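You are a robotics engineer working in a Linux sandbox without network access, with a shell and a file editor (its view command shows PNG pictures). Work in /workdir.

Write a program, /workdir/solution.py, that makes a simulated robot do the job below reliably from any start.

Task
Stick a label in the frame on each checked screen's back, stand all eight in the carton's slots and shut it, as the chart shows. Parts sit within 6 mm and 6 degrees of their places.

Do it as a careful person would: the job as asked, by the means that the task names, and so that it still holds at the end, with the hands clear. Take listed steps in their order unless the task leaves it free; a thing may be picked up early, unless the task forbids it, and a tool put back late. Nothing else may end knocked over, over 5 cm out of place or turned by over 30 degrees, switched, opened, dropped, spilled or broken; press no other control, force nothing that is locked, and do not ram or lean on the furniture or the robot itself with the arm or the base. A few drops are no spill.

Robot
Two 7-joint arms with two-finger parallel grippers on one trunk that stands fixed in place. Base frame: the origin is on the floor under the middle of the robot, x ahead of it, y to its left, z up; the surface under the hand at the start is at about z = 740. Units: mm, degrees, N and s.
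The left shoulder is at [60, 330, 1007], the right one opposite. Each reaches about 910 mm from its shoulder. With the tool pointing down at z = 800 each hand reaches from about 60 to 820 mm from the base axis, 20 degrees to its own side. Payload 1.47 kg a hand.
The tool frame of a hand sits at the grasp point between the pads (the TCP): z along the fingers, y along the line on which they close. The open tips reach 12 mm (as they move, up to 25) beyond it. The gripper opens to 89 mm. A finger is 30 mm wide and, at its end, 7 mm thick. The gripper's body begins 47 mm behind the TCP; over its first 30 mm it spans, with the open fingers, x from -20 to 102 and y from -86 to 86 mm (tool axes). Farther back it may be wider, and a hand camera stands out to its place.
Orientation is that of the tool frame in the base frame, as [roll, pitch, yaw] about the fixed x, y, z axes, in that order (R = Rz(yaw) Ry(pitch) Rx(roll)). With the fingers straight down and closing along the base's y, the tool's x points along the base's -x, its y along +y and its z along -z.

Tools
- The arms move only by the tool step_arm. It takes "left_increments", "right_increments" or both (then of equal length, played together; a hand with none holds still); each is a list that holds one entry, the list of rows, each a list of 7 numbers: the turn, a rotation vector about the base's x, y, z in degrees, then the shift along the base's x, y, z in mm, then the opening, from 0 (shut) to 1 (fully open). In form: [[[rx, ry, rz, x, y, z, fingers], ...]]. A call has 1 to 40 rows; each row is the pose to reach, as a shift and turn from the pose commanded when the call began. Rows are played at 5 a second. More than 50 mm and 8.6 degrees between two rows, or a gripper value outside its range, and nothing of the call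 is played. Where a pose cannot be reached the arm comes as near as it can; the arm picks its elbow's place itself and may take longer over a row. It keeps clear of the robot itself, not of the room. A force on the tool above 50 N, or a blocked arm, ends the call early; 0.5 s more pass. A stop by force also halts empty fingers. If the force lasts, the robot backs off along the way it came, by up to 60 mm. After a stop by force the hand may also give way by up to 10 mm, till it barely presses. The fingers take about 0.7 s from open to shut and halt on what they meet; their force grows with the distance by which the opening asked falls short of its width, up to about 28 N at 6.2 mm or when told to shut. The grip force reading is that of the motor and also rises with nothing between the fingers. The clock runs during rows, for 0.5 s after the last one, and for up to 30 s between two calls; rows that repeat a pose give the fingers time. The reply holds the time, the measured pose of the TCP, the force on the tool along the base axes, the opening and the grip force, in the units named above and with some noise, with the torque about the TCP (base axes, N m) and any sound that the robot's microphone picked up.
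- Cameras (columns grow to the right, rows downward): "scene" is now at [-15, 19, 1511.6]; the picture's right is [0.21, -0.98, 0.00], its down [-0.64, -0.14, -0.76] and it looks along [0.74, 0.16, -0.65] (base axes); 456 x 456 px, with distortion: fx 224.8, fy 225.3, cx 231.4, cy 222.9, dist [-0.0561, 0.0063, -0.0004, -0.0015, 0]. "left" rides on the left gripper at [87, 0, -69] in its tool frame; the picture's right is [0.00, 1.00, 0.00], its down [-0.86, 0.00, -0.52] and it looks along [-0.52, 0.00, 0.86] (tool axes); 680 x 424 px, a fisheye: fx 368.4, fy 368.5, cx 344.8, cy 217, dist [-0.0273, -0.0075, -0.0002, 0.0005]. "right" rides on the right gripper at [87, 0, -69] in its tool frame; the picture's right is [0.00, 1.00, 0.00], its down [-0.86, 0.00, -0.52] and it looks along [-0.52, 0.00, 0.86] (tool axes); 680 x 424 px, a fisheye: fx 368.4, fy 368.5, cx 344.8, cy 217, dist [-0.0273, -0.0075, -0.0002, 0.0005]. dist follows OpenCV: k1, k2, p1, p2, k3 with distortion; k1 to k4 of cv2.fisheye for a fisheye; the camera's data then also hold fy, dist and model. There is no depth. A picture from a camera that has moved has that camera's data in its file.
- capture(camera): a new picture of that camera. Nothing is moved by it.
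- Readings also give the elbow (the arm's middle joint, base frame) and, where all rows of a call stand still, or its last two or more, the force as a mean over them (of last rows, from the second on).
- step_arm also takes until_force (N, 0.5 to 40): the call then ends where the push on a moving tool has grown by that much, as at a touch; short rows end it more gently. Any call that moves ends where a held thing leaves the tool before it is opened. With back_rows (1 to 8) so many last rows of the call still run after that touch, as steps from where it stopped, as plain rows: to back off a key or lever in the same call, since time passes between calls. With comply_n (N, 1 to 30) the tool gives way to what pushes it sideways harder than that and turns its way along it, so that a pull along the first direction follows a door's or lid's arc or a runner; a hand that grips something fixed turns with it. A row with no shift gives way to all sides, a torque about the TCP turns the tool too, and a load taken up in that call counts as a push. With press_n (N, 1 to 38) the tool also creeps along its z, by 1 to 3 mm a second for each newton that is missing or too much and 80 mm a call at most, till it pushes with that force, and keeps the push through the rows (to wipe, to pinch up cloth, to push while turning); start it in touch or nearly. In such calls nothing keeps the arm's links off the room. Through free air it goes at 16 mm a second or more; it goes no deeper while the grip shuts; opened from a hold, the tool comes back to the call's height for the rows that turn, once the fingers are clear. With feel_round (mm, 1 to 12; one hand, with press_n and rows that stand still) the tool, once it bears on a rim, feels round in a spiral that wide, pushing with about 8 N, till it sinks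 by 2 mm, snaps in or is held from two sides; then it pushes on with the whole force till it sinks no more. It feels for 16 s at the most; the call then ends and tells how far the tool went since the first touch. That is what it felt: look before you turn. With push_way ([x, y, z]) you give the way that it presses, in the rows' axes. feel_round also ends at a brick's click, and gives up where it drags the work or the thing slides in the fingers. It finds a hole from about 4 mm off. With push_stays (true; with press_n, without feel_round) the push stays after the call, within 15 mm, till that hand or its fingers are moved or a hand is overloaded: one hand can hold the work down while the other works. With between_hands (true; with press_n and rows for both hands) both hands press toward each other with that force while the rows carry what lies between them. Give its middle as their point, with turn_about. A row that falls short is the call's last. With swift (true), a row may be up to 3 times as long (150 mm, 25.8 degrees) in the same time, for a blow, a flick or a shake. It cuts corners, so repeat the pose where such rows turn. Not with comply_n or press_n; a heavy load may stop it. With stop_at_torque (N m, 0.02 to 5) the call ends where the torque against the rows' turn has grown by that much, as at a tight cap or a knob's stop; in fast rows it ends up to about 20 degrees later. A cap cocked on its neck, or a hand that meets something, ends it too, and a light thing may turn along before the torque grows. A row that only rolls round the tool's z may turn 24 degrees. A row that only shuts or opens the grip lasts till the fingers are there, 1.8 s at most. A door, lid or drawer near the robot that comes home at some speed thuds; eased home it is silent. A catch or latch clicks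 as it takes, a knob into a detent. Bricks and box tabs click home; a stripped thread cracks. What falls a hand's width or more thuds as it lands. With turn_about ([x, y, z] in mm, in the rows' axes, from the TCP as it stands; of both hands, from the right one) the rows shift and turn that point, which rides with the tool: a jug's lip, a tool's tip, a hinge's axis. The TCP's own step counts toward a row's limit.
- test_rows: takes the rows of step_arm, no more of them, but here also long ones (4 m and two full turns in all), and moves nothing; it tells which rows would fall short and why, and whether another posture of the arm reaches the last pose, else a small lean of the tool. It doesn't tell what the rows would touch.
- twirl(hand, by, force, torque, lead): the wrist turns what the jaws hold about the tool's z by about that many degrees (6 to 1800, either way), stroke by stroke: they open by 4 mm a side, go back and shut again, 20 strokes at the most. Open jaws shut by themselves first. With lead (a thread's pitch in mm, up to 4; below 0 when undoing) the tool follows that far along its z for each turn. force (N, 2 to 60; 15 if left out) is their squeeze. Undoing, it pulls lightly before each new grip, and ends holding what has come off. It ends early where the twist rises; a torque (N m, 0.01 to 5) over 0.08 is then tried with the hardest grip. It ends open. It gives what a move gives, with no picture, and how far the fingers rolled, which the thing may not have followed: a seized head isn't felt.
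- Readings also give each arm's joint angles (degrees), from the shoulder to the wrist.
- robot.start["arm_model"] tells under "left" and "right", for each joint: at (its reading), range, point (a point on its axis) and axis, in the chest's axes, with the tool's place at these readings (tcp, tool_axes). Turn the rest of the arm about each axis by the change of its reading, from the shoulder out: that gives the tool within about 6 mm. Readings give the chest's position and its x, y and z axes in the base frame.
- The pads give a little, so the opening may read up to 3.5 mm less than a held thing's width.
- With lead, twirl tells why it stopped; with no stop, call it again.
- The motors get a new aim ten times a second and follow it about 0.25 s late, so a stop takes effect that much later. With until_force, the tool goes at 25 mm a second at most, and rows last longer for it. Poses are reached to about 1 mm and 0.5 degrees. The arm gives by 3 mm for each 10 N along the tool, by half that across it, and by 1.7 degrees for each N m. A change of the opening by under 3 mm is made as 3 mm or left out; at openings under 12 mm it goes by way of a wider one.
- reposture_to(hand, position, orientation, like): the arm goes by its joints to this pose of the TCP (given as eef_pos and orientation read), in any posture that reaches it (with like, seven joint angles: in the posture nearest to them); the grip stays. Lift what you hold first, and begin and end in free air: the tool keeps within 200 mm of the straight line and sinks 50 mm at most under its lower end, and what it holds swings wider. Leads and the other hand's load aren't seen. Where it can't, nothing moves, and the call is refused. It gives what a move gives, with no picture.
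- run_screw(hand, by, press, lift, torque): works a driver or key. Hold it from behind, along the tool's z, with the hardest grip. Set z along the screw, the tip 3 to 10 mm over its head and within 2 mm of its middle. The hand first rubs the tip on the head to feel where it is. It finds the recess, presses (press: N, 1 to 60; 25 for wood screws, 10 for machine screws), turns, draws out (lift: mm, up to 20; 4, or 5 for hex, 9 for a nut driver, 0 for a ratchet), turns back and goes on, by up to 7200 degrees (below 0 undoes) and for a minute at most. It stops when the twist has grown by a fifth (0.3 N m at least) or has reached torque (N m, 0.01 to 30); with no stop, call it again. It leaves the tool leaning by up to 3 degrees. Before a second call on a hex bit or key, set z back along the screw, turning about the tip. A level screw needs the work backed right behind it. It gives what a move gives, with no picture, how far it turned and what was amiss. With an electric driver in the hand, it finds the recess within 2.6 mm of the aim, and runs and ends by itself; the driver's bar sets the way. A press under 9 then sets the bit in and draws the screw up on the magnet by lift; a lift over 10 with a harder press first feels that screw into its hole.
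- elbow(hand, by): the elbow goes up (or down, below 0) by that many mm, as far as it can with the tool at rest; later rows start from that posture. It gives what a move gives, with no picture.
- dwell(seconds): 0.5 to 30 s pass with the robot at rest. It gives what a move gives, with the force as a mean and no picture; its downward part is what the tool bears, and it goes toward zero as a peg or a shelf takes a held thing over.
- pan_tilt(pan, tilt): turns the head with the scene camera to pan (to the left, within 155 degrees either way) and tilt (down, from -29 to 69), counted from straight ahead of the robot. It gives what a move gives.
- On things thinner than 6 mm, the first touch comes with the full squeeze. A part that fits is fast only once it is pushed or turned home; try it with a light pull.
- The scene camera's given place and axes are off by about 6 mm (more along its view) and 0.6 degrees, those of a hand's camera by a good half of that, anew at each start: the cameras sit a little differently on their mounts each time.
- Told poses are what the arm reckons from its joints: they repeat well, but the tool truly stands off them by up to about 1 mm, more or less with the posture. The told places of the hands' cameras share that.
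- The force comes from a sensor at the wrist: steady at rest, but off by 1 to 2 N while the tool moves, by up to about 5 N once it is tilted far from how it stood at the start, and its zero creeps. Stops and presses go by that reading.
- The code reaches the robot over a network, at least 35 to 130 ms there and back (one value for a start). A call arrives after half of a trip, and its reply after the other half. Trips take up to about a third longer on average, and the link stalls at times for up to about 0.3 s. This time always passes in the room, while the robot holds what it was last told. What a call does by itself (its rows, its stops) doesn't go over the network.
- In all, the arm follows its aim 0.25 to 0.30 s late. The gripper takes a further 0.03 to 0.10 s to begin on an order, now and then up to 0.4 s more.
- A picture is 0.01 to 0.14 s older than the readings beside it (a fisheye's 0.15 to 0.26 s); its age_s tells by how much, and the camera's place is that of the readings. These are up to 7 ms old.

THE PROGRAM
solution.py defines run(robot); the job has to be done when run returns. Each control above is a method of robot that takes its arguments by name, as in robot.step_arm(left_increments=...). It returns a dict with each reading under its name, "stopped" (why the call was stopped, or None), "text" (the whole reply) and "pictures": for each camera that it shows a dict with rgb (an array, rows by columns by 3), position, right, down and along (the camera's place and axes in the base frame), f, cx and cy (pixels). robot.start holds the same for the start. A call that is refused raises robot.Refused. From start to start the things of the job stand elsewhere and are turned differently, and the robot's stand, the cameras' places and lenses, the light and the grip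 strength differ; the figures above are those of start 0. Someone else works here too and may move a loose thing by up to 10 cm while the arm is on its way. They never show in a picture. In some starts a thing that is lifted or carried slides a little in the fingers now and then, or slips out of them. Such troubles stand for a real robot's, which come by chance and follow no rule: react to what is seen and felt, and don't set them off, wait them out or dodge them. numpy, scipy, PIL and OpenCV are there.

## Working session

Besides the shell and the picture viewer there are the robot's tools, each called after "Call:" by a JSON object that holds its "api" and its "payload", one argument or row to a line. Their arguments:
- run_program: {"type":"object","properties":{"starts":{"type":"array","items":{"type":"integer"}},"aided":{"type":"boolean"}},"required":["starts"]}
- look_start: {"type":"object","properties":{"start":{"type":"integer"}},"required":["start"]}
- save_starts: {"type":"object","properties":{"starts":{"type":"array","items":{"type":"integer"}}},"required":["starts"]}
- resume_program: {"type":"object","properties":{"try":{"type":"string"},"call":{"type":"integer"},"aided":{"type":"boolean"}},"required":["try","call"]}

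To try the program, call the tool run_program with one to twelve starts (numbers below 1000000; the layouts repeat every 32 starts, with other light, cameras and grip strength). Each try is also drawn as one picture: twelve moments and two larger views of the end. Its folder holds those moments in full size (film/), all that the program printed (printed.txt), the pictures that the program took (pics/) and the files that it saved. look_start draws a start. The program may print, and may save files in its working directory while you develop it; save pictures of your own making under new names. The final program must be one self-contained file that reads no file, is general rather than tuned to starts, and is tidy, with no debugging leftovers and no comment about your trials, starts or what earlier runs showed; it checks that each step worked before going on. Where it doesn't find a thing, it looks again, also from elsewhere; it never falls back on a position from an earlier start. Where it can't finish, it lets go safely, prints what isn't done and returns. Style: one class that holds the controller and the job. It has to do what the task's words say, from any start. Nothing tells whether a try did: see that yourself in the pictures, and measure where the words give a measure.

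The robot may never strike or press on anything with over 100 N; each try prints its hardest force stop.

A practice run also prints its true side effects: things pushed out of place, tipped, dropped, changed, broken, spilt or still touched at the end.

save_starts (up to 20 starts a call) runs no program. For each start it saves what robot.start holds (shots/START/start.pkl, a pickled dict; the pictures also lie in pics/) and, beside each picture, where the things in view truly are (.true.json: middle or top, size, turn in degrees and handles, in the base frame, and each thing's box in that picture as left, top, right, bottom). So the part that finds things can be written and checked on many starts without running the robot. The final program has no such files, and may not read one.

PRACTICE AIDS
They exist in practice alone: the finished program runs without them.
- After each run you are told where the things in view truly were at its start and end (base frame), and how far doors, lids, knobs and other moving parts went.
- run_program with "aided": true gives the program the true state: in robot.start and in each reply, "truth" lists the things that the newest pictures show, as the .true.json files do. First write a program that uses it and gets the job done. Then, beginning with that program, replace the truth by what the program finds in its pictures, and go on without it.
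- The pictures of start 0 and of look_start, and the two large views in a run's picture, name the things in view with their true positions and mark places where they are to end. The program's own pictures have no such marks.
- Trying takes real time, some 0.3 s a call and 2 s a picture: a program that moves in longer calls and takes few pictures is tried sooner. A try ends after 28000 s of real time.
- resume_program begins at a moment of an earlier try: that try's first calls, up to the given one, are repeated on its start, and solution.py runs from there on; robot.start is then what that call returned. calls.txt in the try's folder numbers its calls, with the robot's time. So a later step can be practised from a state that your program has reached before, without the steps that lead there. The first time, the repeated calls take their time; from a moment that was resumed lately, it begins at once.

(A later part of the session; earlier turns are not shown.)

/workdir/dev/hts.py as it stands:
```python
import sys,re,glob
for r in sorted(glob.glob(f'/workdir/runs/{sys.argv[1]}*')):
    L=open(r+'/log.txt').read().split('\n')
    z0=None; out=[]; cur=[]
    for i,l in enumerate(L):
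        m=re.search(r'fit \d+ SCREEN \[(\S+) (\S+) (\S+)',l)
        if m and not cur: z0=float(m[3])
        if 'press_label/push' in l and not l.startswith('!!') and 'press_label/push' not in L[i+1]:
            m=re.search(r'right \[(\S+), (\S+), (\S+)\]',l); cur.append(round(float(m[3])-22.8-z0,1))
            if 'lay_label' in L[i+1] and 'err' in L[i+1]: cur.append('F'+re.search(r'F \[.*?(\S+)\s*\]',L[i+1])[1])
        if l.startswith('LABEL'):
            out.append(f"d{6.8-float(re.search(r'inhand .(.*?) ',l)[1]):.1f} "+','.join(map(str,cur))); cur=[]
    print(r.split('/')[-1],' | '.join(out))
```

Call:
{"api": "run_program", "payload": {
  "starts": [36,3,7],
  "aided": true
}}

```text
start 36: the program ran to its end; ended at 815 s after 508 calls; force stops 0; side effects: none; picture: runs/037_start36/film.png
truly, at the start (base frame, mm): checked screen middle [405.0, 230.0, 783.0], turned 0.0 degrees; stock label middle [487.0, -228.0, 815.0], turned -90.0 degrees; checked screen middle [435.0, 230.0, 783.0], turned 0.0 degrees; stock label middle [487.0, -260.0, 815.0], turned -90.0 degrees; checked screen middle [465.0, 230.0, 783.0], turned 0.0 degrees; stock label middle [487.0, -292.0, 815.0], turned -90.0 degrees; checked screen middle [495.0, 230.0, 783.0], turned 0.0 degrees; stock label middle [487.0, -324.0, 815.0], turned -90.0 degrees; checked screen middle [525.0, 230.0, 783.0], turned 0.0 degrees; stock label middle [487.0, -356.0, 815.0], turned -90.0 degrees; checked screen middle [555.0, 230.0, 783.0], turned 0.0 degrees; stock label middle [487.0, -388.0, 815.0], turned -90.0 degrees; checked screen middle [585.0, 230.0, 783.0], turned 0.0 degrees; stock label middle [487.0, -420.0, 815.0], turned -90.0 degrees; checked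 screen middle [615.0, 230.0, 783.0], turned 0.0 degrees; stock label middle [487.0, -452.0, 815.0], turned -90.0 degrees
truly, at the end (base frame, mm): checked screen middle [610.0, -50.0, 781.0], turned -13.0 degrees; stock label middle [504.0, -50.0, 791.0], turned -89.0 degrees; checked screen middle [595.0, -48.0, 781.0], turned -11.0 degrees; stock label middle [518.0, -55.0, 790.0], turned -89.0 degrees; checked screen middle [580.0, -49.0, 781.0], turned -13.0 degrees; stock label middle [533.0, -48.0, 790.0], turned -90.0 degrees; checked screen middle [565.0, -48.0, 781.0], turned -13.0 degrees; stock label middle [548.0, -48.0, 790.0], turned 88.0 degrees; checked screen middle [550.0, -49.0, 781.0], turned -13.0 degrees; stock label middle [563.0, -54.0, 790.0], turned 90.0 degrees; checked screen middle [535.0, -49.0, 781.0], turned -13.0 degrees; checked screen middle [519.0, -48.0, 781.0], turned -13.0 degrees; checked screen middle [506.0, -49.0, 781.0], turned -13.0 degrees; slotted screen carton left dust flap middle [555.0, 16.0, 824.0], turned to 1.0 degrees (shut 0.0, open 150.0); slotted screen carton tuck flap middle [490.0, -50.0, 815.0], turned to 4.5 degrees (shut 4.0, open 90.0); slotted screen carton lid middle [557.0, -50.0, 826.0], turned to -0.0 degrees (shut 0.0, open 175.0)
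truly, parts that move: slotted screen carton left dust flap turns from 0 (shut) to 150 (open) degrees: 1 at the start, 1 to 1 on the way, 1 at the end; slotted screen carton tuck flap turns from 4 (shut) to 90 (open) degrees: 4.5 at the start, 4.5 to 4.5 on the way, 4.5 at the end; slotted screen carton lid turns from 0 (shut) to 175 (open) degrees: -0 at the start, -0 to -0 on the way, -0 at the end
!! t=16 k=0 pick_label/pick_label row 6 (right hand): the held thing left the tool; th [] w 16.3 0.5 at [[469.5, -451.0, 930.1]]
labels [1.5 -0.7 1.5] [0 -0.2 -0.5] [0.5 0.5 -0.5] [5.3 0.2 -2] [-1 0.6 -1] [-1 0.5 0] [6.5 0.2 0] [1 0.8 0]
low {'MAT': 1.0, 'other': 0.89, 'RACK_ROW': 0.82, 'LABEL_ROW': 0.99, 'LABEL': 1.0, 'SCREEN_TOP': 0.63, 'SCREEN': 0.67, 'match': 0.93} t=815
Not done: the label on screen 7 is off its frame.

start 3: the program ran to its end; ended at 810 s after 498 calls; force stops 0; side effects: none; picture: runs/037_start3/film.png
truly, at the start (base frame, mm): checked screen middle [455.0, 380.0, 783.0], turned 0.0 degrees; stock label middle [537.0, -78.0, 815.0], turned -90.0 degrees; checked screen middle [485.0, 380.0, 783.0], turned 0.0 degrees; stock label middle [537.0, -110.0, 815.0], turned -90.0 degrees; checked screen middle [515.0, 380.0, 783.0], turned 0.0 degrees; stock label middle [537.0, -142.0, 815.0], turned -90.0 degrees; checked screen middle [545.0, 380.0, 783.0], turned 0.0 degrees; stock label middle [537.0, -174.0, 815.0], turned -90.0 degrees; checked screen middle [575.0, 380.0, 783.0], turned 0.0 degrees; stock label middle [537.0, -206.0, 815.0], turned -90.0 degrees; checked screen middle [605.0, 380.0, 783.0], turned 0.0 degrees; stock label middle [537.0, -238.0, 815.0], turned -90.0 degrees; checked screen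 middle [635.0, 380.0, 783.0], turned 0.0 degrees; stock label middle [537.0, -270.0, 815.0], turned -90.0 degrees; checked screen middle [665.0, 380.0, 783.0], turned 0.0 degrees; stock label middle [537.0, -302.0, 815.0], turned -90.0 degrees
truly, at the end (base frame, mm): checked screen middle [660.0, 99.0, 781.0], turned 143.0 degrees; stock label middle [554.0, 100.0, 790.0], turned 90.0 degrees; checked screen middle [645.0, 99.0, 781.0], turned 143.0 degrees; stock label middle [568.0, 99.0, 788.0], turned 90.0 degrees; checked screen middle [630.0, 98.0, 781.0], turned 143.0 degrees; stock label middle [583.0, 97.0, 790.0], turned 90.0 degrees; checked screen middle [615.0, 99.0, 781.0], turned 144.0 degrees; stock label middle [598.0, 100.0, 791.0], turned 90.0 degrees; checked screen middle [600.0, 99.0, 781.0], turned 144.0 degrees; checked screen middle [585.0, 99.0, 781.0], turned 143.0 degrees; checked screen middle [570.0, 99.0, 781.0], turned 143.0 degrees; checked screen middle [556.0, 99.0, 781.0], turned 143.0 degrees; slotted screen carton left dust flap middle [605.0, 166.0, 824.0], turned to 1.0 degrees (shut 0.0, open 150.0); slotted screen carton lid middle [607.0, 100.0, 826.0], turned to -0.0 degrees (shut 0.0, open 175.0); slotted screen carton tuck flap middle [540.0, 100.0, 815.0], turned to 4.5 degrees (shut 4.0, open 90.0); slotted screen carton right dust flap middle [605.0, 34.0, 824.0], turned to 1.0 degrees (shut 0.0, open 150.0)
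truly, parts that move: slotted screen carton left dust flap turns from 0 (shut) to 150 (open) degrees: 1 at the start, 1 to 1 on the way, 1 at the end; slotted screen carton lid turns from 0 (shut) to 175 (open) degrees: -0 at the start, -0 to -0 on the way, -0 at the end; slotted screen carton tuck flap turns from 4 (shut) to 90 (open) degrees: 4.5 at the start, 4.5 to 4.5 on the way, 4.5 at the end; slotted screen carton right dust flap turns from 0 (shut) to 150 (open) degrees: 1 at the start, 1 to 1 on the way, 1 at the end
labels [0.2 -1.8 -3] [1 0 0] [-0.5 -1 -1.5] [-1 0.3 -3] [-0.7 1 -2] [1.5 0.3 -1.5] [-0.3 -1.2 -3] [-0.5 0 -1]
low {'MAT': 0.8, 'other': 0.81, 'RACK_ROW': 0.65, 'LABEL_ROW': 0.95, 'LABEL': 0.91, 'SCREEN_TOP': 0.54, 'SCREEN': 0.72, 'match': 0.9} t=810
All eight screens are labelled and packed, and the carton is shut.

start 7: the program ran to its end; ended at 836 s after 495 calls; force stops 0; side effects: lcd label on the floor; picture: runs/037_start7/film.png
truly, at the start (base frame, mm): checked screen middle [405.0, 380.0, 783.0], turned 0.0 degrees; stock label middle [487.0, -78.0, 815.0], turned -90.0 degrees; checked screen middle [435.0, 380.0, 783.0], turned 0.0 degrees; stock label middle [487.0, -110.0, 815.0], turned -90.0 degrees; checked screen middle [465.0, 380.0, 783.0], turned 0.0 degrees; stock label middle [487.0, -142.0, 815.0], turned -90.0 degrees; checked screen middle [495.0, 380.0, 783.0], turned 0.0 degrees; stock label middle [487.0, -174.0, 815.0], turned -90.0 degrees; checked screen middle [525.0, 380.0, 783.0], turned 0.0 degrees; stock label middle [487.0, -206.0, 815.0], turned -90.0 degrees; checked screen middle [555.0, 380.0, 783.0], turned 0.0 degrees; stock label middle [487.0, -238.0, 815.0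], turned -90.0 degrees; checked screen middle [585.0, 380.0, 783.0], turned 0.0 degrees; stock label middle [487.0, -270.0, 815.0], turned -90.0 degrees; checked screen middle [615.0, 380.0, 783.0], turned 0.0 degrees; stock label middle [487.0, -302.0, 815.0], turned -90.0 degrees
truly, at the end (base frame, mm): checked screen middle [610.0, 99.0, 781.0], turned 2.0 degrees; stock label middle [189.0, -299.0, 0.0], turned 7.0 degrees; checked screen middle [595.0, 99.0, 781.0], turned 2.0 degrees; stock label middle [519.0, 99.0, 789.0], turned -88.0 degrees; checked screen middle [580.0, 100.0, 781.0], turned 2.0 degrees; stock label middle [534.0, 102.0, 789.0], turned 89.0 degrees; checked screen middle [565.0, 100.0, 781.0], turned 2.0 degrees; stock label middle [549.0, 99.0, 788.0], turned 80.0 degrees; checked screen middle [551.0, 99.0, 781.0], turned 2.0 degrees; stock label middle [564.0, 99.0, 792.0], turned -90.0 degrees; checked screen middle [535.0, 101.0, 781.0], turned 2.0 degrees; checked screen middle [520.0, 100.0, 781.0], turned 2.0 degrees; checked screen middle [506.0, 100.0, 781.0], turned 4.0 degrees; slotted screen carton left dust flap middle [555.0, 166.0, 824.0], turned to 1.0 degrees (shut 0.0, open 150.0); slotted screen carton tuck flap middle [490.0, 100.0, 815.0], turned to 4.5 degrees (shut 4.0, open 90.0); slotted screen carton lid middle [557.0, 100.0, 826.0], turned to -0.0 degrees (shut 0.0, open 175.0)
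truly, parts that move: slotted screen carton left dust flap turns from 0 (shut) to 150 (open) degrees: 1 at the start, 1 to 1 on the way, 1 at the end; slotted screen carton tuck flap turns from 4 (shut) to 90 (open) degrees: 4.5 at the start, 4.5 to 4.5 on the way, 4.5 at the end; slotted screen carton lid turns from 0 (shut) to 175 (open) degrees: -0 at the start, -0 to -0 on the way, -0 at the end
!! k=7 extra press F [1.02 0.44 9.1 ] at [420.5, -58.8, 955.1]
!! t=743 k=7 stow_screen  ['heard: thud'] w 2.9 13.9 at [[462.2, 99.3, 1009.6]]
labels [-1.5 -0.2 0.5] [0.8 -0.7 0.5] [-0.4 -0.8 0.5] [0.5 1.7 1.5] [-0.6 -1.5 -0.5] [-1.3 -0.5 0] [0 -0.2 -0.5] [6.4 6.3 20.5]
low {'MAT': 0.8, 'other': 0.71, 'RACK_ROW': 0.6, 'LABEL_ROW': 0.98, 'LABEL': 0.98, 'SCREEN_TOP': 0.63, 'SCREEN': 0.72, 'match': 0.89} t=836
Not done: the label on screen 8 is off its frame.
```

```bash
cd /workdir/dev; python3 hts.py 037; cd ../runs; show(){ awk "/STATE cycle$2/{f=1} /LABEL $2/{f=0} f" $1/log.txt | grep 'lay_label\|press_label\|SCREEN \|stick_label right\|match' | sed 's/stick_label\///g; s/ q \[.*//; s/lay_label\/press_label\///; s/err \[[^]]*\]//' | cut -c1-110; }; show 037_start7 7; echo; show 037_start36 6
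```

```text
037_start3 d8.0 -0.7,F5.03,0.3 | d7.5 0.7,F4.22,0.6 | d6.8 0.2,F4.13,0.5 | d6.8 1.6,F3.18,0.3 | d7.3 0.4,F3.5,0.6 | d7.0 0.4,F4.17,0.5 | d6.8 1.1,F4.57,0.5 | d7.3 1.3,F4.32,-0.3
037_start36 d8.0 0.3,F5.1,1.0 | d8.3 0.1,F4.77,0.2 | d8.0 0.7,F5.13,0.8 | d7.8 -0.1,F5.25,0.3 | d7.8 0.1,F4.69,0.4 | d7.0 1.5,F4.41,0.8 | d6.8 0.8,F4.37,0.7 | d7.3 0.4,F5.26,0.5
037_start7 d6.0 1.6,F4.46,0.4 | d7.3 0.7,F4.82,0.0 | d7.1 0.5,F4.89,0.6 | d7.1 1.1,F6.08,1.1 | d6.5 0.1,F5.83,0.6 | d6.2 1.4,F5.16,0.6 | d6.1 1.1,F5.39,0.8 | d7.3 2.0,F7.67,0.5
  fit 66 SCREEN [429.9 -67.3 930.3 0.2 0.2 -0.2] share 0.85
  match 67 [-0.5 -0.8 0 0 0 -0.5] score 0.93
t=693.2 lay_label right [410.4, -58.6, 981.2]  F [-0.1  1.3 -0.7] w 0.5
t=694.7 lay_label right [409.6, -59.9, 970.3]  F [-0.4  1.5 -0.6] w 0.5
t=696.0 lay_label right [409.6, -59.8, 970.3]  F [-0.27  1.64 -0.59] w 24.0
t=699.5 lay_label right [423.8, -59.6, 961.6]  F [0.3  0.28 0.54] w 24.0
t=700.9 press_label/push right [423.7, -59.5, 960.5]  F [0.34 0.33 0.59] w 24.0
t=702.4 press_label/push right [422.9, -59.6, 959.0]  F [0.04 0.44 1.62] w 24.0
t=703.9 press_label/push right [422.6, -59.4, 958.2]  F [0.81 0.27 3.34] w 24.0
t=705.4 press_label/push right [422.1, -59.3, 957.8]  F [ 1.04 -0.05  4.2 ] w 24.0
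t=706.8 press_label/push right [422.0, -59.5, 957.6]  F [ 0.85 -0.03  4.31] w 24.0
t=708.3 press_label/push right [422.1, -59.2, 957.4]  F [ 0.26 -0.28  4.8 ] w 24.0
t=709.8 press_label/push right [421.3, -58.6, 957.1]  F [ 0.64 -0.55  6.08] w 24.0
t=711.2 press_label/push right [420.9, -58.9, 956.9]  F [0.79 0.28 6.49] w 24.0
t=712.7 press_label/push right [421.0, -58.5, 956.8]  F [ 0.32 -0.26  6.94] w 24.0
t=714.2 press_label/push right [421.1, -58.7, 956.4]  F [0.55 0.18 7.84] w 24.0
t=715.7 press_label/push right [421.0, -58.7, 956.3]  F [0.54 0.21 7.79] w 24.0
t=717.2 press_label/push right [420.8, -58.8, 956.0]  F [0.67 0.4  8.13] w 24.0
t=718.6 press_label/push right [420.5, -58.8, 955.1]  F [1.02 0.44 9.1 ] w 24.5
t=720.7 lay_label right [427.7, -58.9, 958.2]  F [ 2.47 -0.35  7.67] w 24.5
t=721.8 lay_label/raise_hand right [425.7, -59.9, 963.2]  F [ 0.3 -0.2  1.5] w 24.0
t=723.4 stick_label right [427.5, -60.0, 957.7]  F [-0.63  0.5   3.51] w 13.7
t=724.9 press_label/press_label/push right [427.7, -60.2, 957.6]  F [-0.39  0.69  4.54] w 13.7
t=726.4 press_label/press_label/push right [428.8, -60.4, 956.4]  F [-0.04 -0.09  6.17] w 13.9
t=727.9 press_label/press_label/push right [428.8, -60.4, 956.4]  F [ 0.08 -0.01  6.45] w 13.9
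t=729.3 press_label/press_label/push right [428.9, -59.9, 955.8]  F [ 0.49 -0.52  7.44] w 14.4
t=730.8 press_label/press_label/push right [429.3, -60.1, 955.5]  F [0.64 0.14 7.89] w 14.4
t=732.3 press_label/press_label/push right [429.3, -60.2, 955.4]  F [0.68 0.23 7.78] w 14.4
t=733.7 press_label/press_label/push right [429.1, -60.4, 953.6]  F [ 0.69 -0.3   8.19] w 14.4
  fit 68 SCREEN [429.5 -67.3 930.3 0.2 0.3 -0.2] share 0.74
  match 69 [6.4 6.3 0 0 0 20.5] score 0.89

  fit 58 SCREEN [431.9 -66.2 929.1 0.4 0.1 -0.2] share 0.83
  match 59 [0 -1.2 0 0 0 1.5] score 0.93
t=590.5 lay_label right [409.5, -55.9, 981.7]  F [0.2 0.  0. ] w 0.5
t=592.1 lay_label right [411.2, -57.2, 969.9]  F [-0.1  0.2  0. ] w 0.5
t=593.3 lay_label right [411.2, -57.1, 969.9]  F [-0.05 -0.06  0.19] w 24.0
t=596.9 lay_label right [425.1, -56.8, 960.0]  F [ 0.47  0.21 -0.08] w 24.0
t=598.2 press_label/push right [425.0, -56.8, 959.1]  F [0.28 0.18 0.24] w 24.0
t=599.6 press_label/push right [424.2, -56.4, 957.7]  F [0.85 0.05 1.64] w 24.5
t=601.0 press_label/push right [424.3, -56.4, 956.9]  F [0.43 0.03 3.03] w 24.5
t=602.4 press_label/push right [423.4, -56.8, 956.2]  F [1.04 0.46 2.8 ] w 24.7
t=603.8 press_label/push right [423.3, -56.8, 956.2]  F [0.82 0.37 2.96] w 24.7
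t=605.2 press_label/push right [423.0, -56.5, 955.3]  F [ 0.47 -0.04  3.94] w 24.7
t=607.1 press_label/push right [421.3, -56.8, 953.5]  F [-0.83  0.53  3.67] w 24.5
t=608.4 press_label/push right [421.4, -56.6, 953.2]  F [-1.1   0.54  3.23] w 24.5
t=609.8 press_label/push right [421.1, -56.6, 952.9]  F [-0.29 -0.08  4.65] w 24.5
t=611.2 press_label/push right [421.1, -56.6, 952.9]  F [-0.16 -0.16  4.85] w 24.5
t=612.6 press_label/push right [421.0, -56.5, 952.7]  F [ 0.02 -0.45  5.31] w 24.5
t=614.5 lay_label right [427.9, -56.5, 955.6]  F [1.13 0.12 4.37] w 24.5
t=615.5 lay_label/raise_hand right [427.6, -57.0, 962.4]  F [ 0.5  0.4 -0.1] w 24.5
t=617.1 stick_label right [431.0, -59.5, 956.3]  F [ 0.5   0.21 -0.02] w 14.4
t=618.4 press_label/press_label/push right [430.4, -59.2, 954.4]  F [0.61 0.3  0.53] w 14.4
t=619.8 press_label/press_label/push right [430.4, -59.1, 953.8]  F [0.38 0.16 1.94] w 14.4
t=621.2 press_label/press_label/push right [430.4, -59.0, 953.3]  F [-0.05 -0.23  3.7 ] w 14.4
t=622.6 press_label/press_label/push right [430.7, -59.0, 953.1]  F [-0.22 -0.6   4.44] w 14.4
t=623.9 press_label/press_label/push right [430.7, -59.0, 953.1]  F [-0.28 -0.71  4.58] w 14.4
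t=625.3 press_label/press_label/push right [430.8, -58.8, 952.6]  F [-0.38 -0.99  5.79] w 14.4
  fit 60 SCREEN [431.9 -65.5 929.1 0.2 0.3 -0.2] share 0.80
  match 61 [6.5 0.2 0 0 0 0] score 0.94
```

```bash
cd /workdir/dev; ls; wc -l vis.py job.py dbg.py x7.py; cat mk2.sh; cat job.py
```

```text
base.py
bun.py
cam.py
clo.py
crop.py
dbg.py
e1.py
e10.py
e11.py
e12.py
e13.py
e14.py
e15.py
e16.py
e17.py
e2.py
e3.py
e4.py
e5.py
e6.py
e7.py
e8.py
e9.py
hts.py
job.py
job_v1.py
job_v2.py
k1.py
k2.py
k3.py
k4.py
k5.py
k6.py
k7.py
k8.py
kin.py
kinb.py
mk.sh
mk2.sh
p1.py
p2.py
show.py
v1.py
view.py
vis.py
vt.py
x1.py
x2.py
x3.py
x4.py
x5.py
x6.py
x7.py
x8.py
  190 vis.py
  725 job.py
   94 dbg.py
   34 x7.py
 1043 total
#!/bin/bash
cd /workdir/dev; cat vis.py job.py "$@" > ../solution.py; python3 -c "import ast;ast.parse(open('../solution.py').read())"


def axes_of(z, x):
    """Orientation with the given z axis and its x axis as near as can be to x."""
    z = vec(*z) / np.linalg.norm(z)
    x = vec(*x) - z * (vec(*x) @ z)
    x /= np.linalg.norm(x)
    return np.column_stack([x, np.cross(z, x), z])


def yaw_of(m):
    return np.degrees(np.arctan2(m[1, 0], m[0, 0]))


def flat(m):
    """The part of a transform that lies in its xy plane."""
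    return pose((m[0, 3], m[1, 3], 0), turn(Z, yaw_of(m)))


def distance(a, b):
    """How far two poses are apart, in mm and in degrees."""
    return np.linalg.norm((a - b)[:3, 3]), np.linalg.norm(turn_between(a[:3, :3], b[:3, :3]))


def grid(xs, ys, zs):
    return np.stack(np.meshgrid(xs, ys, zs, indexing='ij'), -1).astype(float)


def tint(cam, one, other):
    """How much one colour outweighs another in a picture, from -1 to 1."""
    a, b = channel(cam, one), channel(cam, other)
    return (a - b) / (a + b + 10)


def pitched(deg):
    """Tool pointing ahead and deg degrees down, fingers one above the other, camera on the left."""
    return axes_of((cos(deg), 0, -sin(deg)), Y)


def finger_model(width):
    """Outline of the wide open fingers as the hand's own camera sees them (tool frame)."""
    parts = []
    for s in (1, -1):
        inner, outer = s * width / 2, s * (width / 2 + 7.5)
        parts += [edge((15, inner + 2.2 * s, 12), (15, outer - 0.8 * s, 12), Z, 0.4),
                  edge((15, outer, 11), (15, outer, 2), s * Y, 0.8),
                  edge((12, inner, 12), (-12, inner, 12), -s * Y),
                  edge((-15, inner, 9), (-15, inner, -18), -s * Y, 2.5)]
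    return np.concatenate(parts)


def carton_model():
    """Tops of the teeth between the slots, and the inner edges of the rim."""
    teeth = [moved(rectangle(15 * k, 60 * s, 2, 10, step=3, trim=0.8), pose((0, 0, -39)))
             for k in range(-3, 4) for s in (1, -1)]
    sides = [edge((-60, 85.4 * s, -2), (60, 85.4 * s, -2), s * Y, 3) for s in (1, -1)]
    return np.concatenate(teeth + sides + [edge((-69, -75, -2), (-69, 80, -2), -X)])


# The robot.
HANDS = ('left', 'right')
WIDE = 88.8                             # full opening
TIP = 22.8                              # shut fingertips beyond the TCP
LEFT_SHOULDER = vec(60, 330, 1007)
DOWN = axes_of(-Z, -X)
DOWN_ACROSS = axes_of(-Z, -Y)           # fingers closing along x, camera on the right
POSTURE_RACK = (10, 10, -10, 120, 0, 60, -95)
POSTURE_DISPENSER = (95, -65, -70, 150, -110, 60, 0)
POSTURE_LABELLING = (130, -45, -70, 140, -90, 65, 10)
LABELLING_AT = pose((430, -68, 930))    # where a screen is held, back up, between the hands

# The bench. Where to search for each fixture, from the middle of the blue mat.
BENCH_HEIGHT = 740
RACK_NEAR, DISPENSER_NEAR, CARTON_NEAR = (98, 280, 43), (75, -290, 75.5), (144, 0, 84)
COUNT = 8
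RACK_PITCH, LABEL_PITCH, SLOT_PITCH = 30, 32, 15
SEAT = -43                              # middle of a seated screen, from the carton's hinges
HOVER = 90                              # height above its seat from which a screen is lowered
FRONT_WALL, FLAP_HINGE, LID_HINGE = -67.5, 87, vec(68, 0, 1)

# A screen's frame lies in the middle of its back: x away from the notch, y to its top edge.
STANDING = pose((-1.5, 0, 0), axes_of(-X, -Y))
FRAME = pose((0, 8.2, 0))
GRIP_ALONG, GRIP_DEPTH = 40, 13
HALF_WAY = LABELLING_AT @ pose((20, 220, 25), turn(Z, 45) @ STANDING[:3, :3])
# A label's frame lies in its middle: x along its length, z out of its print.
LABEL_DEPTH = 6.8
LABEL_CREEP = vec(1, 1, 0)              # a label moves on as it is laid flat
LABEL_IN_HAND = pose((0, 0, TIP - LABEL_DEPTH + 20), axes_of(Y, Z))

RED, GREEN, BLUE, ALL = (1, 0, 0), (0, 1, 0), (0, 0, 1), (1, 1, 1)
MAT = rectangle(0, 0, 49, 159, step=12, trim=20)
LABEL = rectangle(0, 0, 20, 11)
LABEL_ROW = np.concatenate([moved(LABEL[::2], pose((0, LABEL_PITCH * (k - 3.5), 0))) for k in range(COUNT)])
PRINT = np.stack(np.meshgrid(np.arange(-6, 19.1, 0.5), np.arange(-10, 10.1), [0]), -1)[:, :, 0]
PLATE = rectangle(0, 0, 77.5, 34, step=3)
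SCREEN = np.concatenate([PLATE, rectangle(19, -16, 47, 6, -1, 4), rectangle(0, 8.2, 21.5, 12.7),
                         rectangle(0, 8.2, 22.7, 13.9, -1)])
PLATE_TOP = np.concatenate([edge((-74, 34, 0), (74, 34, 0), -Y, 4), edge((77.5, 32, 0), (77.5, 5, 0), -X),
                            edge((-77.5, 32, 0), (-77.5, 8, 0), X)])
SCREEN_TOP = np.concatenate([PLATE_TOP, edge((-74, 37.5, -3), (74, 37.5, -3), Y, 4)])
RACK_ROW = np.concatenate([moved(SCREEN_TOP[SCREEN_TOP[:, 0, 1] > 18][::2],
                                 pose((RACK_PITCH * (k - 3.5), 0, 0)) @ STANDING) for k in range(COUNT)])
CARTON = carton_model()


class Packer:
    """Labels the screens, stands them in the carton and shuts it."""

    def __init__(self, robot):
        self.robot = robot
        self.state = robot.start
        self.aim = {hand: self.tool(hand) for hand in HANDS}
        self.opening = {hand: WIDE for hand in HANDS}
        self.mount = {hand: np.eye(4) for hand in HANDS}    # corrections of the cameras' places
        self.mat = self.rack = self.dispenser = self.carton = None
        self.held = None                                    # the held screen in the left tool's frame
        self.as_gripped = None                              # the same, at the moment it was taken
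        self.screen_home = None                             # where that screen stood in the rack
        self.label_home = None                              # where the held label lay on the dispenser
        self.label_print = None
        self.creeps = [LABEL_CREEP]                         # how far labels came to lie from the aim
        self.grip_errors = [vec(0, 0, 0)]
        self.crooked = []
        self.labelled = self.packed = 0
        self.folded = self.shut = False

    # ------------------------------------------------------------------ readings and motion

    def tool(self, hand):
        axes = Rotation.from_euler('xyz', self.state[hand + '_orientation'], degrees=True).as_matrix()
        return pose(self.state[hand + '_eef_pos'], axes)

    def width(self, hand):
        return self.state[hand + '_width']

    def force(self, hand):
        return vec(*self.state.get(hand + '_mean force', self.state[hand + '_wrist_force']))

    def lost(self):
        """What has gone from a hand that should hold it, or None."""
        if self.held is not None and self.width('left') < 1.5:
            self.held = None
            return 'the screen slipped out of the fingers'
        if self.label_home is not None and self.width('right') < 0.15:
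            self.label_home = None
            return 'the label slipped out of the fingers'
        return None

    def look(self, camera):
        """A new picture, with the corrected pose of its camera."""
        cam = dict(self.robot.capture(camera=camera)['pictures'][camera])
        cam['pose'] = pose(cam['position'], np.column_stack([cam['right'], cam['down'], cam['along']]))
        if camera in HANDS:
            tool = self.tool(camera)
            cam['pose'] = tool @ self.mount[camera] @ inv(tool) @ cam['pose']
        return cam

    def rows(self, hand, way, mm, deg):
        """(pose, opening) rows along a way of poses, openings and (pose, opening) pairs."""
        rows, here, opening = [], self.aim[hand], self.opening[hand]
        for stop in way:
            goal, opening = stop if isinstance(stop, tuple) else (stop, opening) if np.ndim(stop) else (here, stop)
            shift, swing = goal[:3, 3] - here[:3, 3], turn_between(here[:3, :3], goal[:3, :3])
            n = max(1, int(np.ceil(max(np.linalg.norm(shift) / mm, np.linalg.norm(swing) / deg))))
            rows += [(pose(here[:3, 3] + shift * k / n, turn(swing, k / n) @ here[:3, :3]), opening)
                     for k in range(1, n + 1)]
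            here = goal
        return rows

    def play(self, plan, options):
        """One call of step_arm, with each hand's rows. Returns why it was stopped, or None."""
        calls = {}
        for hand, rows in plan.items():
            origin = self.aim[hand]
            calls[hand + '_increments'] = [[
                [*turn_between(origin[:3, :3], m[:3, :3]).tolist(), *(m - origin)[:3, 3].tolist(), gap / WIDE]
                for m, gap in rows]]
        self.state = self.robot.step_arm(**calls, **options)
        stopped = self.state['stopped']
        for hand, rows in plan.items():
            self.aim[hand], self.opening[hand] = rows[-1]
            shift, swing = distance(self.aim[hand], self.tool(hand))
            if shift > 8 or swing > 4:
                stopped = stopped or f'the {hand} arm fell short'
        if stopped:
            self.aim.update({hand: self.tool(hand) for hand in plan})
        return stopped

    def move(self, left=(), right=(), mm=40, deg=8, rest=0, exact=False, **options):
        """Send the hands along their ways. Returns why they were stopped, or None.

        With exact, the way starts from the measured pose, which takes out the arm's standing error.
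        """
        ways = {hand: way for hand, way in zip(HANDS, (left, right)) if len(way)}
        if exact:
            self.aim.update({hand: self.tool(hand) for hand in ways})
        plan = {hand: self.rows(hand, way, mm, deg) for hand, way in ways.items()}
        length = max(map(len, plan.values())) + rest
        plan = {hand: rows + rows[-1:] * (length - len(rows)) for hand, rows in plan.items()}
        for _ in range(8):
            stopped = self.play({hand: rows[:40] for hand, rows in plan.items()}, options)
            lost = self.lost()
            if lost or (stopped and 'left the tool' not in stopped):
                return lost or stopped
            if stopped:
                # The fingers still hold their load: go on from where the hands stand.
                done = int(np.argmin(sum(vec(*(sum(distance(m, self.aim[hand])) for m, _ in rows[:40]))
                                         for hand, rows in plan.items())))
                plan = {hand: self.rows(hand, rows[done:done + 1], mm, deg) + rows[done + 1:]
                        for hand, rows in plan.items()}
                length = max(map(len, plan.values()))
                plan = {hand: rows + rows[-1:] * (length - len(rows)) for hand, rows in plan.items()}
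            elif length <= 40:
                return None
            else:
                plan, length = {hand: rows[40:] for hand, rows in plan.items()}, length - 40
        return stopped

    def go(self, **ways):
        """A move through free air, which has to arrive."""
        stopped = self.move(**ways)
        if stopped:
            raise RuntimeError(stopped)

    def raise_hand(self, hand, by, mm=15):
        self.go(**{hand: [pose(by * Z) @ self.aim[hand]]}, mm=mm)

    def reposture(self, hand, goal, like):
        """Take a hand to a pose by its joints, in the posture nearest to like."""
        angles = Rotation.from_matrix(goal[:3, :3]).as_euler('xyz', degrees=True)
        for _ in range(8):
            try:
                self.state = self.robot.reposture_to(hand=hand, position=goal[:3, 3].tolist(),
                                                     orientation=angles.tolist(), like=list(like))
            except self.robot.Refused:
                stopped = f'the {hand} arm finds no way'
                self.go(**{hand: [pose((goal - self.aim[hand])[:3, 3] / 2 + 30 * Z) @ self.aim[hand]]})
                continue
            self.aim[hand] = self.tool(hand)
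            stopped = self.lost() or self.state['stopped']
            if not stopped and distance(goal, self.aim[hand])[0] < 8:
                return
            if 'left the tool' not in str(stopped):
                break
        raise RuntimeError(stopped or f'the {hand} arm fell short')

    def push(self, hand, way, force, most, step=1.5):
        """From rest in free air, push on along way, by most mm at most. True once it bears that force."""
        free, start, depth = self.force(hand) @ way, self.aim[hand], 0
        missing = force
        while depth < most:
            depth += np.clip(missing / 3, 0.5, step)
            self.go(**{hand: [pose(depth * way) @ start]}, mm=2, rest=3)
            missing = force - (free - self.force(hand) @ way)
            if missing < 0.15 * force:
                return True
        return False

    # ------------------------------------------------------------------ finding the fixtures

    @staticmethod
    def mat_in(cam, near, span, step, yaws):
        """The pose of the blue mat in a picture, or None."""
        red, blue = channel(cam, RED), channel(cam, BLUE)
        image = 255 * blue / (red + blue + 10)
        mat, on_edge = fit([(cam, image)], MAT, search(cam, image, MAT, near, span, step, yaws), (10, 10, 0, 0, 0, 4))
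        return mat if share(on_edge) > 0.55 else None

    def find_mat(self):
        """Find the blue mat on the bench, which tells where to look for all else."""
        for camera, head in (('scene', None), ('left', None), ('right', None),
                             ('scene', (0, 50)), ('scene', (35, 45)), ('scene', (-35, 45))):
            if head:
                self.robot.pan_tilt(pan=head[0], tilt=head[1])
            self.mat = self.mat_in(self.look(camera), pose((450, 0, BENCH_HEIGHT)), (240, 400, 0), 8, range(-30, 31, 5))
            if self.mat is not None:
                return
        raise RuntimeError('the blue mat is not to be seen')

    def survey(self, hand, near, model, colours):
        """Set a hand's camera right by its own fingers, then find a row of things with it."""
        inward = -np.sign(near[1])
        for view, span in (((-110, 60 * inward, 240), 12), ((-130, 100 * inward, 270), 12), ((-80, 0, 240), 60)):
            self.go(**{hand: [(self.mat @ pose(near) @ pose(view, DOWN), WIDE)]}, rest=2)
            self.mount[hand] = np.eye(4)
            cam, tool, fingers = self.look(hand), self.tool(hand), finger_model(self.width(hand))
            image = channel(cam)
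            seen, on_edge = fit([(cam, image)], fingers, search(cam, image, fingers, tool, (10, 8, 12)),
                                (4, 4, 4, 0.4, 0.4, 0.4))
            if share(on_edge) < 0.8:
                continue
            self.mount[hand] = inv(seen) @ tool
            cam['pose'] = tool @ inv(seen) @ cam['pose']
            mat = self.mat_in(cam, self.mat, (30, 30, 0), 2, (-2, 0, 2))
< truncated lines 358-490 >
... screen in the rack again."""
        self.go(left=[pose((0, 0, HOVER + 30)) @ self.screen_home @ inv(self.held)])
        for aside in (0, 1, -1, 2, -2):
            if self.lower_screen(self.screen_home @ pose((0, 0, aside)), 1):
                self.raise_hand('left', 60)
                return
        raise RuntimeError('the screen does not go back into the rack')

    # ------------------------------------------------------------------ labelling

    def present(self, via):
        """Bring the screen, back up, under the right hand."""
        self.reposture('right', LABELLING_AT @ pose((-10, 8, 105), pitched(45)), POSTURE_LABELLING)
        self.go(left=[m @ inv(self.held) for m in (*via, pose((0, 50, 0)) @ LABELLING_AT, LABELLING_AT)])

    def face_off(self, shift=(0, 0, 0)):
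        """Put the right hand where each hand's camera sees what the other holds."""
        self.go(right=[self.aim['left'] @ pose(vec(-15, 85, 38) + shift, axes_of(-Y, -Z))], rest=2)

    def park_right(self):
        self.go(right=[pose((LABELLING_AT[0, 3], min(-200, self.carton[1, 3] - 280), 1020), pitched(90))])

    def inspect_screen(self):
        """Measure the held screen with the right camera. Returns the picture and the screen's pose."""
        for shift, span, yaw in (((0, 0, 0), 14, 16), ((10, 15, 5), 24, 30), ((-10, 30, 15), 24, 44)):
            self.face_off(shift)
            cam = self.look('right')
            image = channel(cam, BLUE)
            screen = self.tool('left') @ self.held
            seen = search(cam, image, SCREEN, screen, (span, span, 0), 1, range(-yaw, yaw + 1, 2))
            seen, on_edge = fit([(cam, image)], SCREEN, seen, (5, 5, 1.5, 1, 1, 3), 3)
            if share(on_edge) > 0.5:
                self.held = self.held @ flat(inv(screen) @ seen)
                return cam, seen
        raise RuntimeError('the held screen is not to be seen')

    def slide(self):
        """How far the screen has slid and turned at the fingertips since it was taken."""
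        tips = pose((0, 0, TIP))
        return distance(inv(self.held) @ tips, inv(self.as_gripped) @ tips)

    def secure_screen(self, k):
        """Measure the presented screen; one that has slid goes back to the rack and is taken anew."""
        for _ in range(4):
            _, screen = self.inspect_screen()
            shift, swing = self.slide()
            if shift < 4.5 and swing < 8:
                return screen
            self.park_right()
            self.go(left=[m @ inv(self.held) for m in (pose((0, 50, 0)) @ LABELLING_AT, HALF_WAY)])
            self.return_screen()
            self.pick_screen(k)
            self.present([HALF_WAY])
        raise RuntimeError('the screen keeps sliding in the fingers')

    def inspect_label(self):
        """Measure the held label with the left camera. Returns its offset from the usual grip."""
        for shift, span, yaw in ((None, 7, 18), ((0, 10, 5), 10, 36), ((10, 0, -5), 10, 36)):
            if shift:
                self.face_off(shift)
            usual = self.tool('right') @ LABEL_IN_HAND
            seen, score = match(self.look('left'), PRINT, self.label_print, usual, span, yaw)
            if score > 0.6:
                return inv(usual) @ seen
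        raise RuntimeError('the held label is not to be seen')

    def lay_label(self, place, offset):
        """Set the label's far end down, open, swing the near end down after it and press it on.

        The glue keeps the near end on the lower finger. The upper finger pushes it off and flat,
        and holds it down while the hand rocks forward to lift the lower finger clear.
        """
        depth = LABEL_DEPTH - offset[0, 3]
        askew = LABEL_IN_HAND @ pose((offset[0, 3], 0, 0)) @ inv(offset) @ inv(LABEL_IN_HAND)

        def at(pitch, gap, slope, z=0):
            axes = pitched(pitch)
            near_end = vec(20 - 40 * cos(slope), 0, 40 * sin(slope) + z)
            return place @ pose(near_end + (depth - TIP - 0.4) * axes[:, 2] + gap / 2 * axes[:, 1], axes) @ askew, gap

        self.go(right=[at(45, 0, 45, z=12)], mm=20, rest=1)
        self.go(right=[at(45, 0, 45, z=0.3)], mm=4, rest=1, exact=True)
        self.label_home = None
        self.go(right=[24], rest=1)
        slope = np.degrees(np.arctan2(depth, 24)) + 5
        self.go(right=[at(45, 24, max(slope, 31)), at(60, 24, slope + 3), at(75, 24, slope), at(90, 24, slope)],
                mm=3, deg=5, rest=3)
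        for more in (5.5, 2.5, 2.5):
            self.press_label(place[:3, :3] @ vec(-0.4, 0, -0.92), more)
            if apply(inv(place) @ self.tool('right'), (0, 0, TIP))[2] < 2.5:
                break
        heel = pose((0, 19, TIP))
        self.go(right=[self.aim['right'] @ heel @ pose(axes=turn(X, 15)) @ inv(heel)], deg=3, rest=2)
        self.raise_hand('right', 8, mm=4)

    def press_label(self, way, force):
        if not self.push('right', way, force, 14):
            raise RuntimeError('the label could not be pressed on')

    def stick_label(self, k):
        """Stick the held label into the frame on the presented screen, and see where it lies."""
        screen = self.secure_screen(k)
        offset = self.inspect_label()
        self.grip_errors.append(self.grip_error() + offset[:3, 3])
        creep = np.median(self.creeps, 0)
        self.lay_label(screen @ FRAME @ pose(-creep), offset)
        self.go(right=[(screen @ FRAME @ pose((-2, -1, TIP + 4), pitched(90)), 14)], mm=5, rest=3)
        self.press_label(-Z, 5.5)
        self.raise_hand('right', 8, mm=4)
        for _ in range(2):
            cam, screen = self.inspect_screen()
            label, score = match(cam, PRINT, self.label_print, screen @ FRAME, 16, 18)
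            if score > 0.6:
                break
        else:
            raise RuntimeError('the label is not on the screen')
        shift, swing = distance(screen @ FRAME, label)
        if shift > 6 or swing > 6:
            self.crooked.append(k + 1)
        else:
            self.creeps.append(creep + (inv(screen @ FRAME) @ label)[:3, 3])

    # ------------------------------------------------------------------ packing

    def stow_screen(self, k):
        """Stand the presented screen in the k-th slot from the back."""
        carry = pose(((LABELLING_AT[0, 3] + self.carton[0, 3]) / 2 - 30, self.carton[1, 3] / 2 + 50, 1010), DOWN_ACROSS)
        for attempt, aside in enumerate((0, 0, 2.5, -2.5, 0)):
            if attempt:
                self.go(left=[carry])
                self.present([])
            if attempt or self.slide()[0] > 4.5:
                self.secure_screen(k)
            shift, swing = distance(self.held, self.as_gripped)
            if shift < 3 and swing < 1.5:
                self.held = pose((self.as_gripped - self.held)[:3, 3] / 2) @ self.held
            self.park_right()
            self.go(left=[carry])
            self.find_carton(k)
            seat = self.slot(k) @ pose((aside, 0, 0))
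            tips = apply(inv(self.carton) @ seat @ inv(self.held), [(15, 0, TIP), (-15, 0, TIP)])
            if self.lower_screen(seat, max(3, (-2 if k == 0 else -12) - tips[:, 2].min())):
                break
        else:
            raise RuntimeError('the screen does not go into its slot')
        if not self.is_seated(k):
            raise RuntimeError('the screen is not seated in its slot')

    def is_seated(self, k):
        """Whether the top of a screen shows where it stands when it is home in the k-th slot."""
        play = grid(np.arange(-5, 5.1, 0.5), [0], np.arange(-4, 4.1, 0.5)).reshape(-1, 3)
        cam = self.find_carton(k + 1)
        for view in (None, (-115, 10, 130), (-95, 40, 150)):
            if view:
                self.go(left=[self.carton @ pose(view, DOWN_ACROSS)], rest=2)
                cam = self.look('left')
            if scan(cam, channel(cam), PLATE_TOP, self.slot(k), play, 3).max() > 0.8:
                return True
        return False

    # ------------------------------------------------------------------ shutting the carton

    def fingertip(self, at, axes):
        """The tool pose that puts the shut fingertips at a point of the carton's frame."""
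        return self.carton @ pose(vec(*at) - TIP * axes[:, 2], axes)

    def flap_is_in(self, hand, side):
        """Whether plain card, seen from above, hides the grey ends of the screens."""
        cam = self.look(hand)
        warmth = tint(cam, RED, BLUE)
        ends, middle = (np.nanmedian(sample(warmth, project(cam, apply(self.carton, grid(range(-30, 31, 3), ys, [12])))))
                        for ys in (side * np.arange(70, 81), side * np.arange(20, 41, 2)))
        return ends - middle > 0.08

    def fold_flaps(self):
        """Sweep both dust flaps in and flat, so that they stay leaning over the screens."""
        def way(side, points):
            axes = axes_of((0.35, -0.4 * side, -0.85), -X)
            return [(self.fingertip((-40, side * (FLAP_HINGE + y), z), axes), 0) for y, z in points]

        def both(points, **options):
            self.go(left=way(1, points), right=way(-1, points), **options)

        sweep = [(30, 14), (15, 22)] + [(6.3 - 33 * cos(a), 4 + 33 * sin(a)) for a in (90, 75, 60, 45, 30, 15, 5)]
        views = {hand: [self.carton @ pose((-50, 115 * side, 130), DOWN)] for hand, side in zip(HANDS, (1, -1))}
        self.go(left=[(self.mat @ pose((40, 170, 260), DOWN), 0)], right=[(self.mat @ pose((40, -170, 260), DOWN), 0)])
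        for low in (12, 4, 4):
            both([(55, 120)])
            both([(55, low)], mm=25)
            both(sweep, mm=8, rest=2, exact=True)
            both([(0, 70), (40, 110)], mm=25)
            self.go(**views, rest=2)
            if self.flap_is_in('left', 1) and self.flap_is_in('right', -1):
                return
        raise RuntimeError('a dust flap does not stay folded in')

    def lid_hook(self, angle, y=62):
        """The left tool behind the lid, reaching in from the side, when the lid stands at that angle."""
        high = np.clip((angle - 30) / 130, 0, 1)
        azimuth, pitch, radius = 20 * high - 90, 50 - 35 * high, 90 - 15 * high
        axes = axes_of((cos(azimuth) * cos(pitch), sin(azimuth) * cos(pitch), -sin(pitch)), Z)
        return self.fingertip(LID_HINGE + vec(-radius * cos(angle), y, radius * sin(angle)), axes)

    def lid_hold(self, angle):
        """The left tool on top of the nearly shut lid, holding it at that angle."""
        height = 12.6 + 100 * sin(angle) / cos(angle)
        return self.fingertip(LID_HINGE + vec(-100, 62, height), axes_of((0, -cos(50), -sin(50)), Z))

    def tuck_pusher(self, x, z):
        """The right tool with the upper corner of its fingertips x behind the carton's front wall."""
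        return self.fingertip(vec(FRONT_WALL + x, -45, z) - 6.3 * pitched(45)[:, 1], pitched(45))

    def lid_is_shut(self):
        """Whether, seen from the front, the printed lid meets the printed wall with no tuck or gap between."""
        self.go(right=[self.tuck_pusher(-45, 45)], rest=2)
        cam = self.look('right')
        front = grid([FRONT_WALL - 1.5], range(0, 61, 2), np.arange(-24, 14, 0.5))
        redness = np.nanmedian(sample(tint(cam, RED, GREEN), project(cam, apply(self.carton, front))), (0, 1))
        return np.sum(redness < 0.55 * redness.max()) * 0.5 < 8.5

    def shut_lid(self):
        """Bring the lid down with the left hand, while the right pushes its tuck behind the front wall."""
        self.go(right=[self.carton @ pose((-200, -120, 150), pitched(90)), self.tuck_pusher(-110, 90)])
        behind = self.lid_hook(160, 130)
        self.go(left=[self.carton @ pose((0, 220, 140), turn(Z, 90) @ DOWN), pose((0, 0, 70)) @ behind, behind])
        self.go(left=[self.lid_hook(160)], mm=20)
        self.go(left=[self.lid_hook(angle) for angle in range(155, 25, -5)] + [self.lid_hold(20)], mm=15)
        for angle in (10, 11.5, 9, 10):
            self.go(left=[self.lid_hold(angle + 2)], right=[self.tuck_pusher(-35, 40), self.tuck_pusher(-25, 9)],
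                    mm=20, rest=1)
            self.go(left=[self.lid_hold(angle)], right=[self.tuck_pusher(-4, 9)], mm=5, rest=3, exact=True)
            self.push('right', self.carton[:3, 0], 3.2, 14, 1)
            self.go(left=[self.lid_hold(6)], mm=1, rest=1)
            self.go(right=[self.tuck_pusher(-20, 12)], mm=5)
            self.go(left=[self.lid_hold(2)], mm=2, rest=3)
            self.push('left', -Z, 9, 14)
            self.go(left=[self.lid_hold(25)], mm=10, rest=3)
            if self.lid_is_shut():
                return
        raise RuntimeError('the lid does not stay shut')

    # ------------------------------------------------------------------ the whole job

    def do_job(self):
        self.find_mat()
        self.rack = self.survey('left', RACK_NEAR, RACK_ROW, ALL)
        self.carton = self.mat @ pose(CARTON_NEAR)
        self.dispenser = self.survey('right', DISPENSER_NEAR, LABEL_ROW, BLUE)
        self.go(left=[16], right=[24])
        for k in range(COUNT):
            self.pick_label(k)
            self.pick_screen(k)
            self.present([HALF_WAY])
            self.stick_label(k)
            self.labelled += 1
            self.stow_screen(k)
            self.packed += 1
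        self.fold_flaps()
        self.folded = True
        self.shut_lid()
        self.shut = True

    def lift_hands(self):
        """Take both hands up and away from each other, clear of the work."""
        for hand, side in (('right', -1), ('left', 1)):
            here = self.tool(hand)
            self.move(**{hand: [pose((-30, 40 * side, np.clip(1000 - here[2, 3], 0, 120))) @ here]}, mm=25, exact=True)

    def let_go(self):
        """Put back what the hands still hold."""
        for load, put_back in ((self.label_home, self.return_label), (self.held, self.return_screen)):
            if load is not None:
                try:
                    put_back()
                except (RuntimeError, self.robot.Refused) as trouble:
                    print(f'Could not put back what a hand holds: {trouble}.')

    def report(self):
        undone = [f'{COUNT - self.labelled} screens have no label'] * (self.labelled < COUNT)
        undone += [f'the label on screen {k} is off its frame' for k in self.crooked]
        undone += [f'{COUNT - self.packed} screens are not in their slots'] * (self.packed < COUNT)
        undone += ['the dust flaps are not folded in'] * (not self.folded)
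        undone += ['the lid is not shut'] * (not self.shut)
        print(f"Not done: {'; '.join(undone)}." if undone else 'All eight screens are labelled and packed, '
                                                               'and the carton is shut.')

    def work(self):
        try:
            self.do_job()
        except (RuntimeError, self.robot.Refused) as trouble:
            print(f'Stopped: {trouble}.')
        self.lift_hands()
        self.let_go()
        self.report()


def run(robot):
    Packer(robot).work()
```

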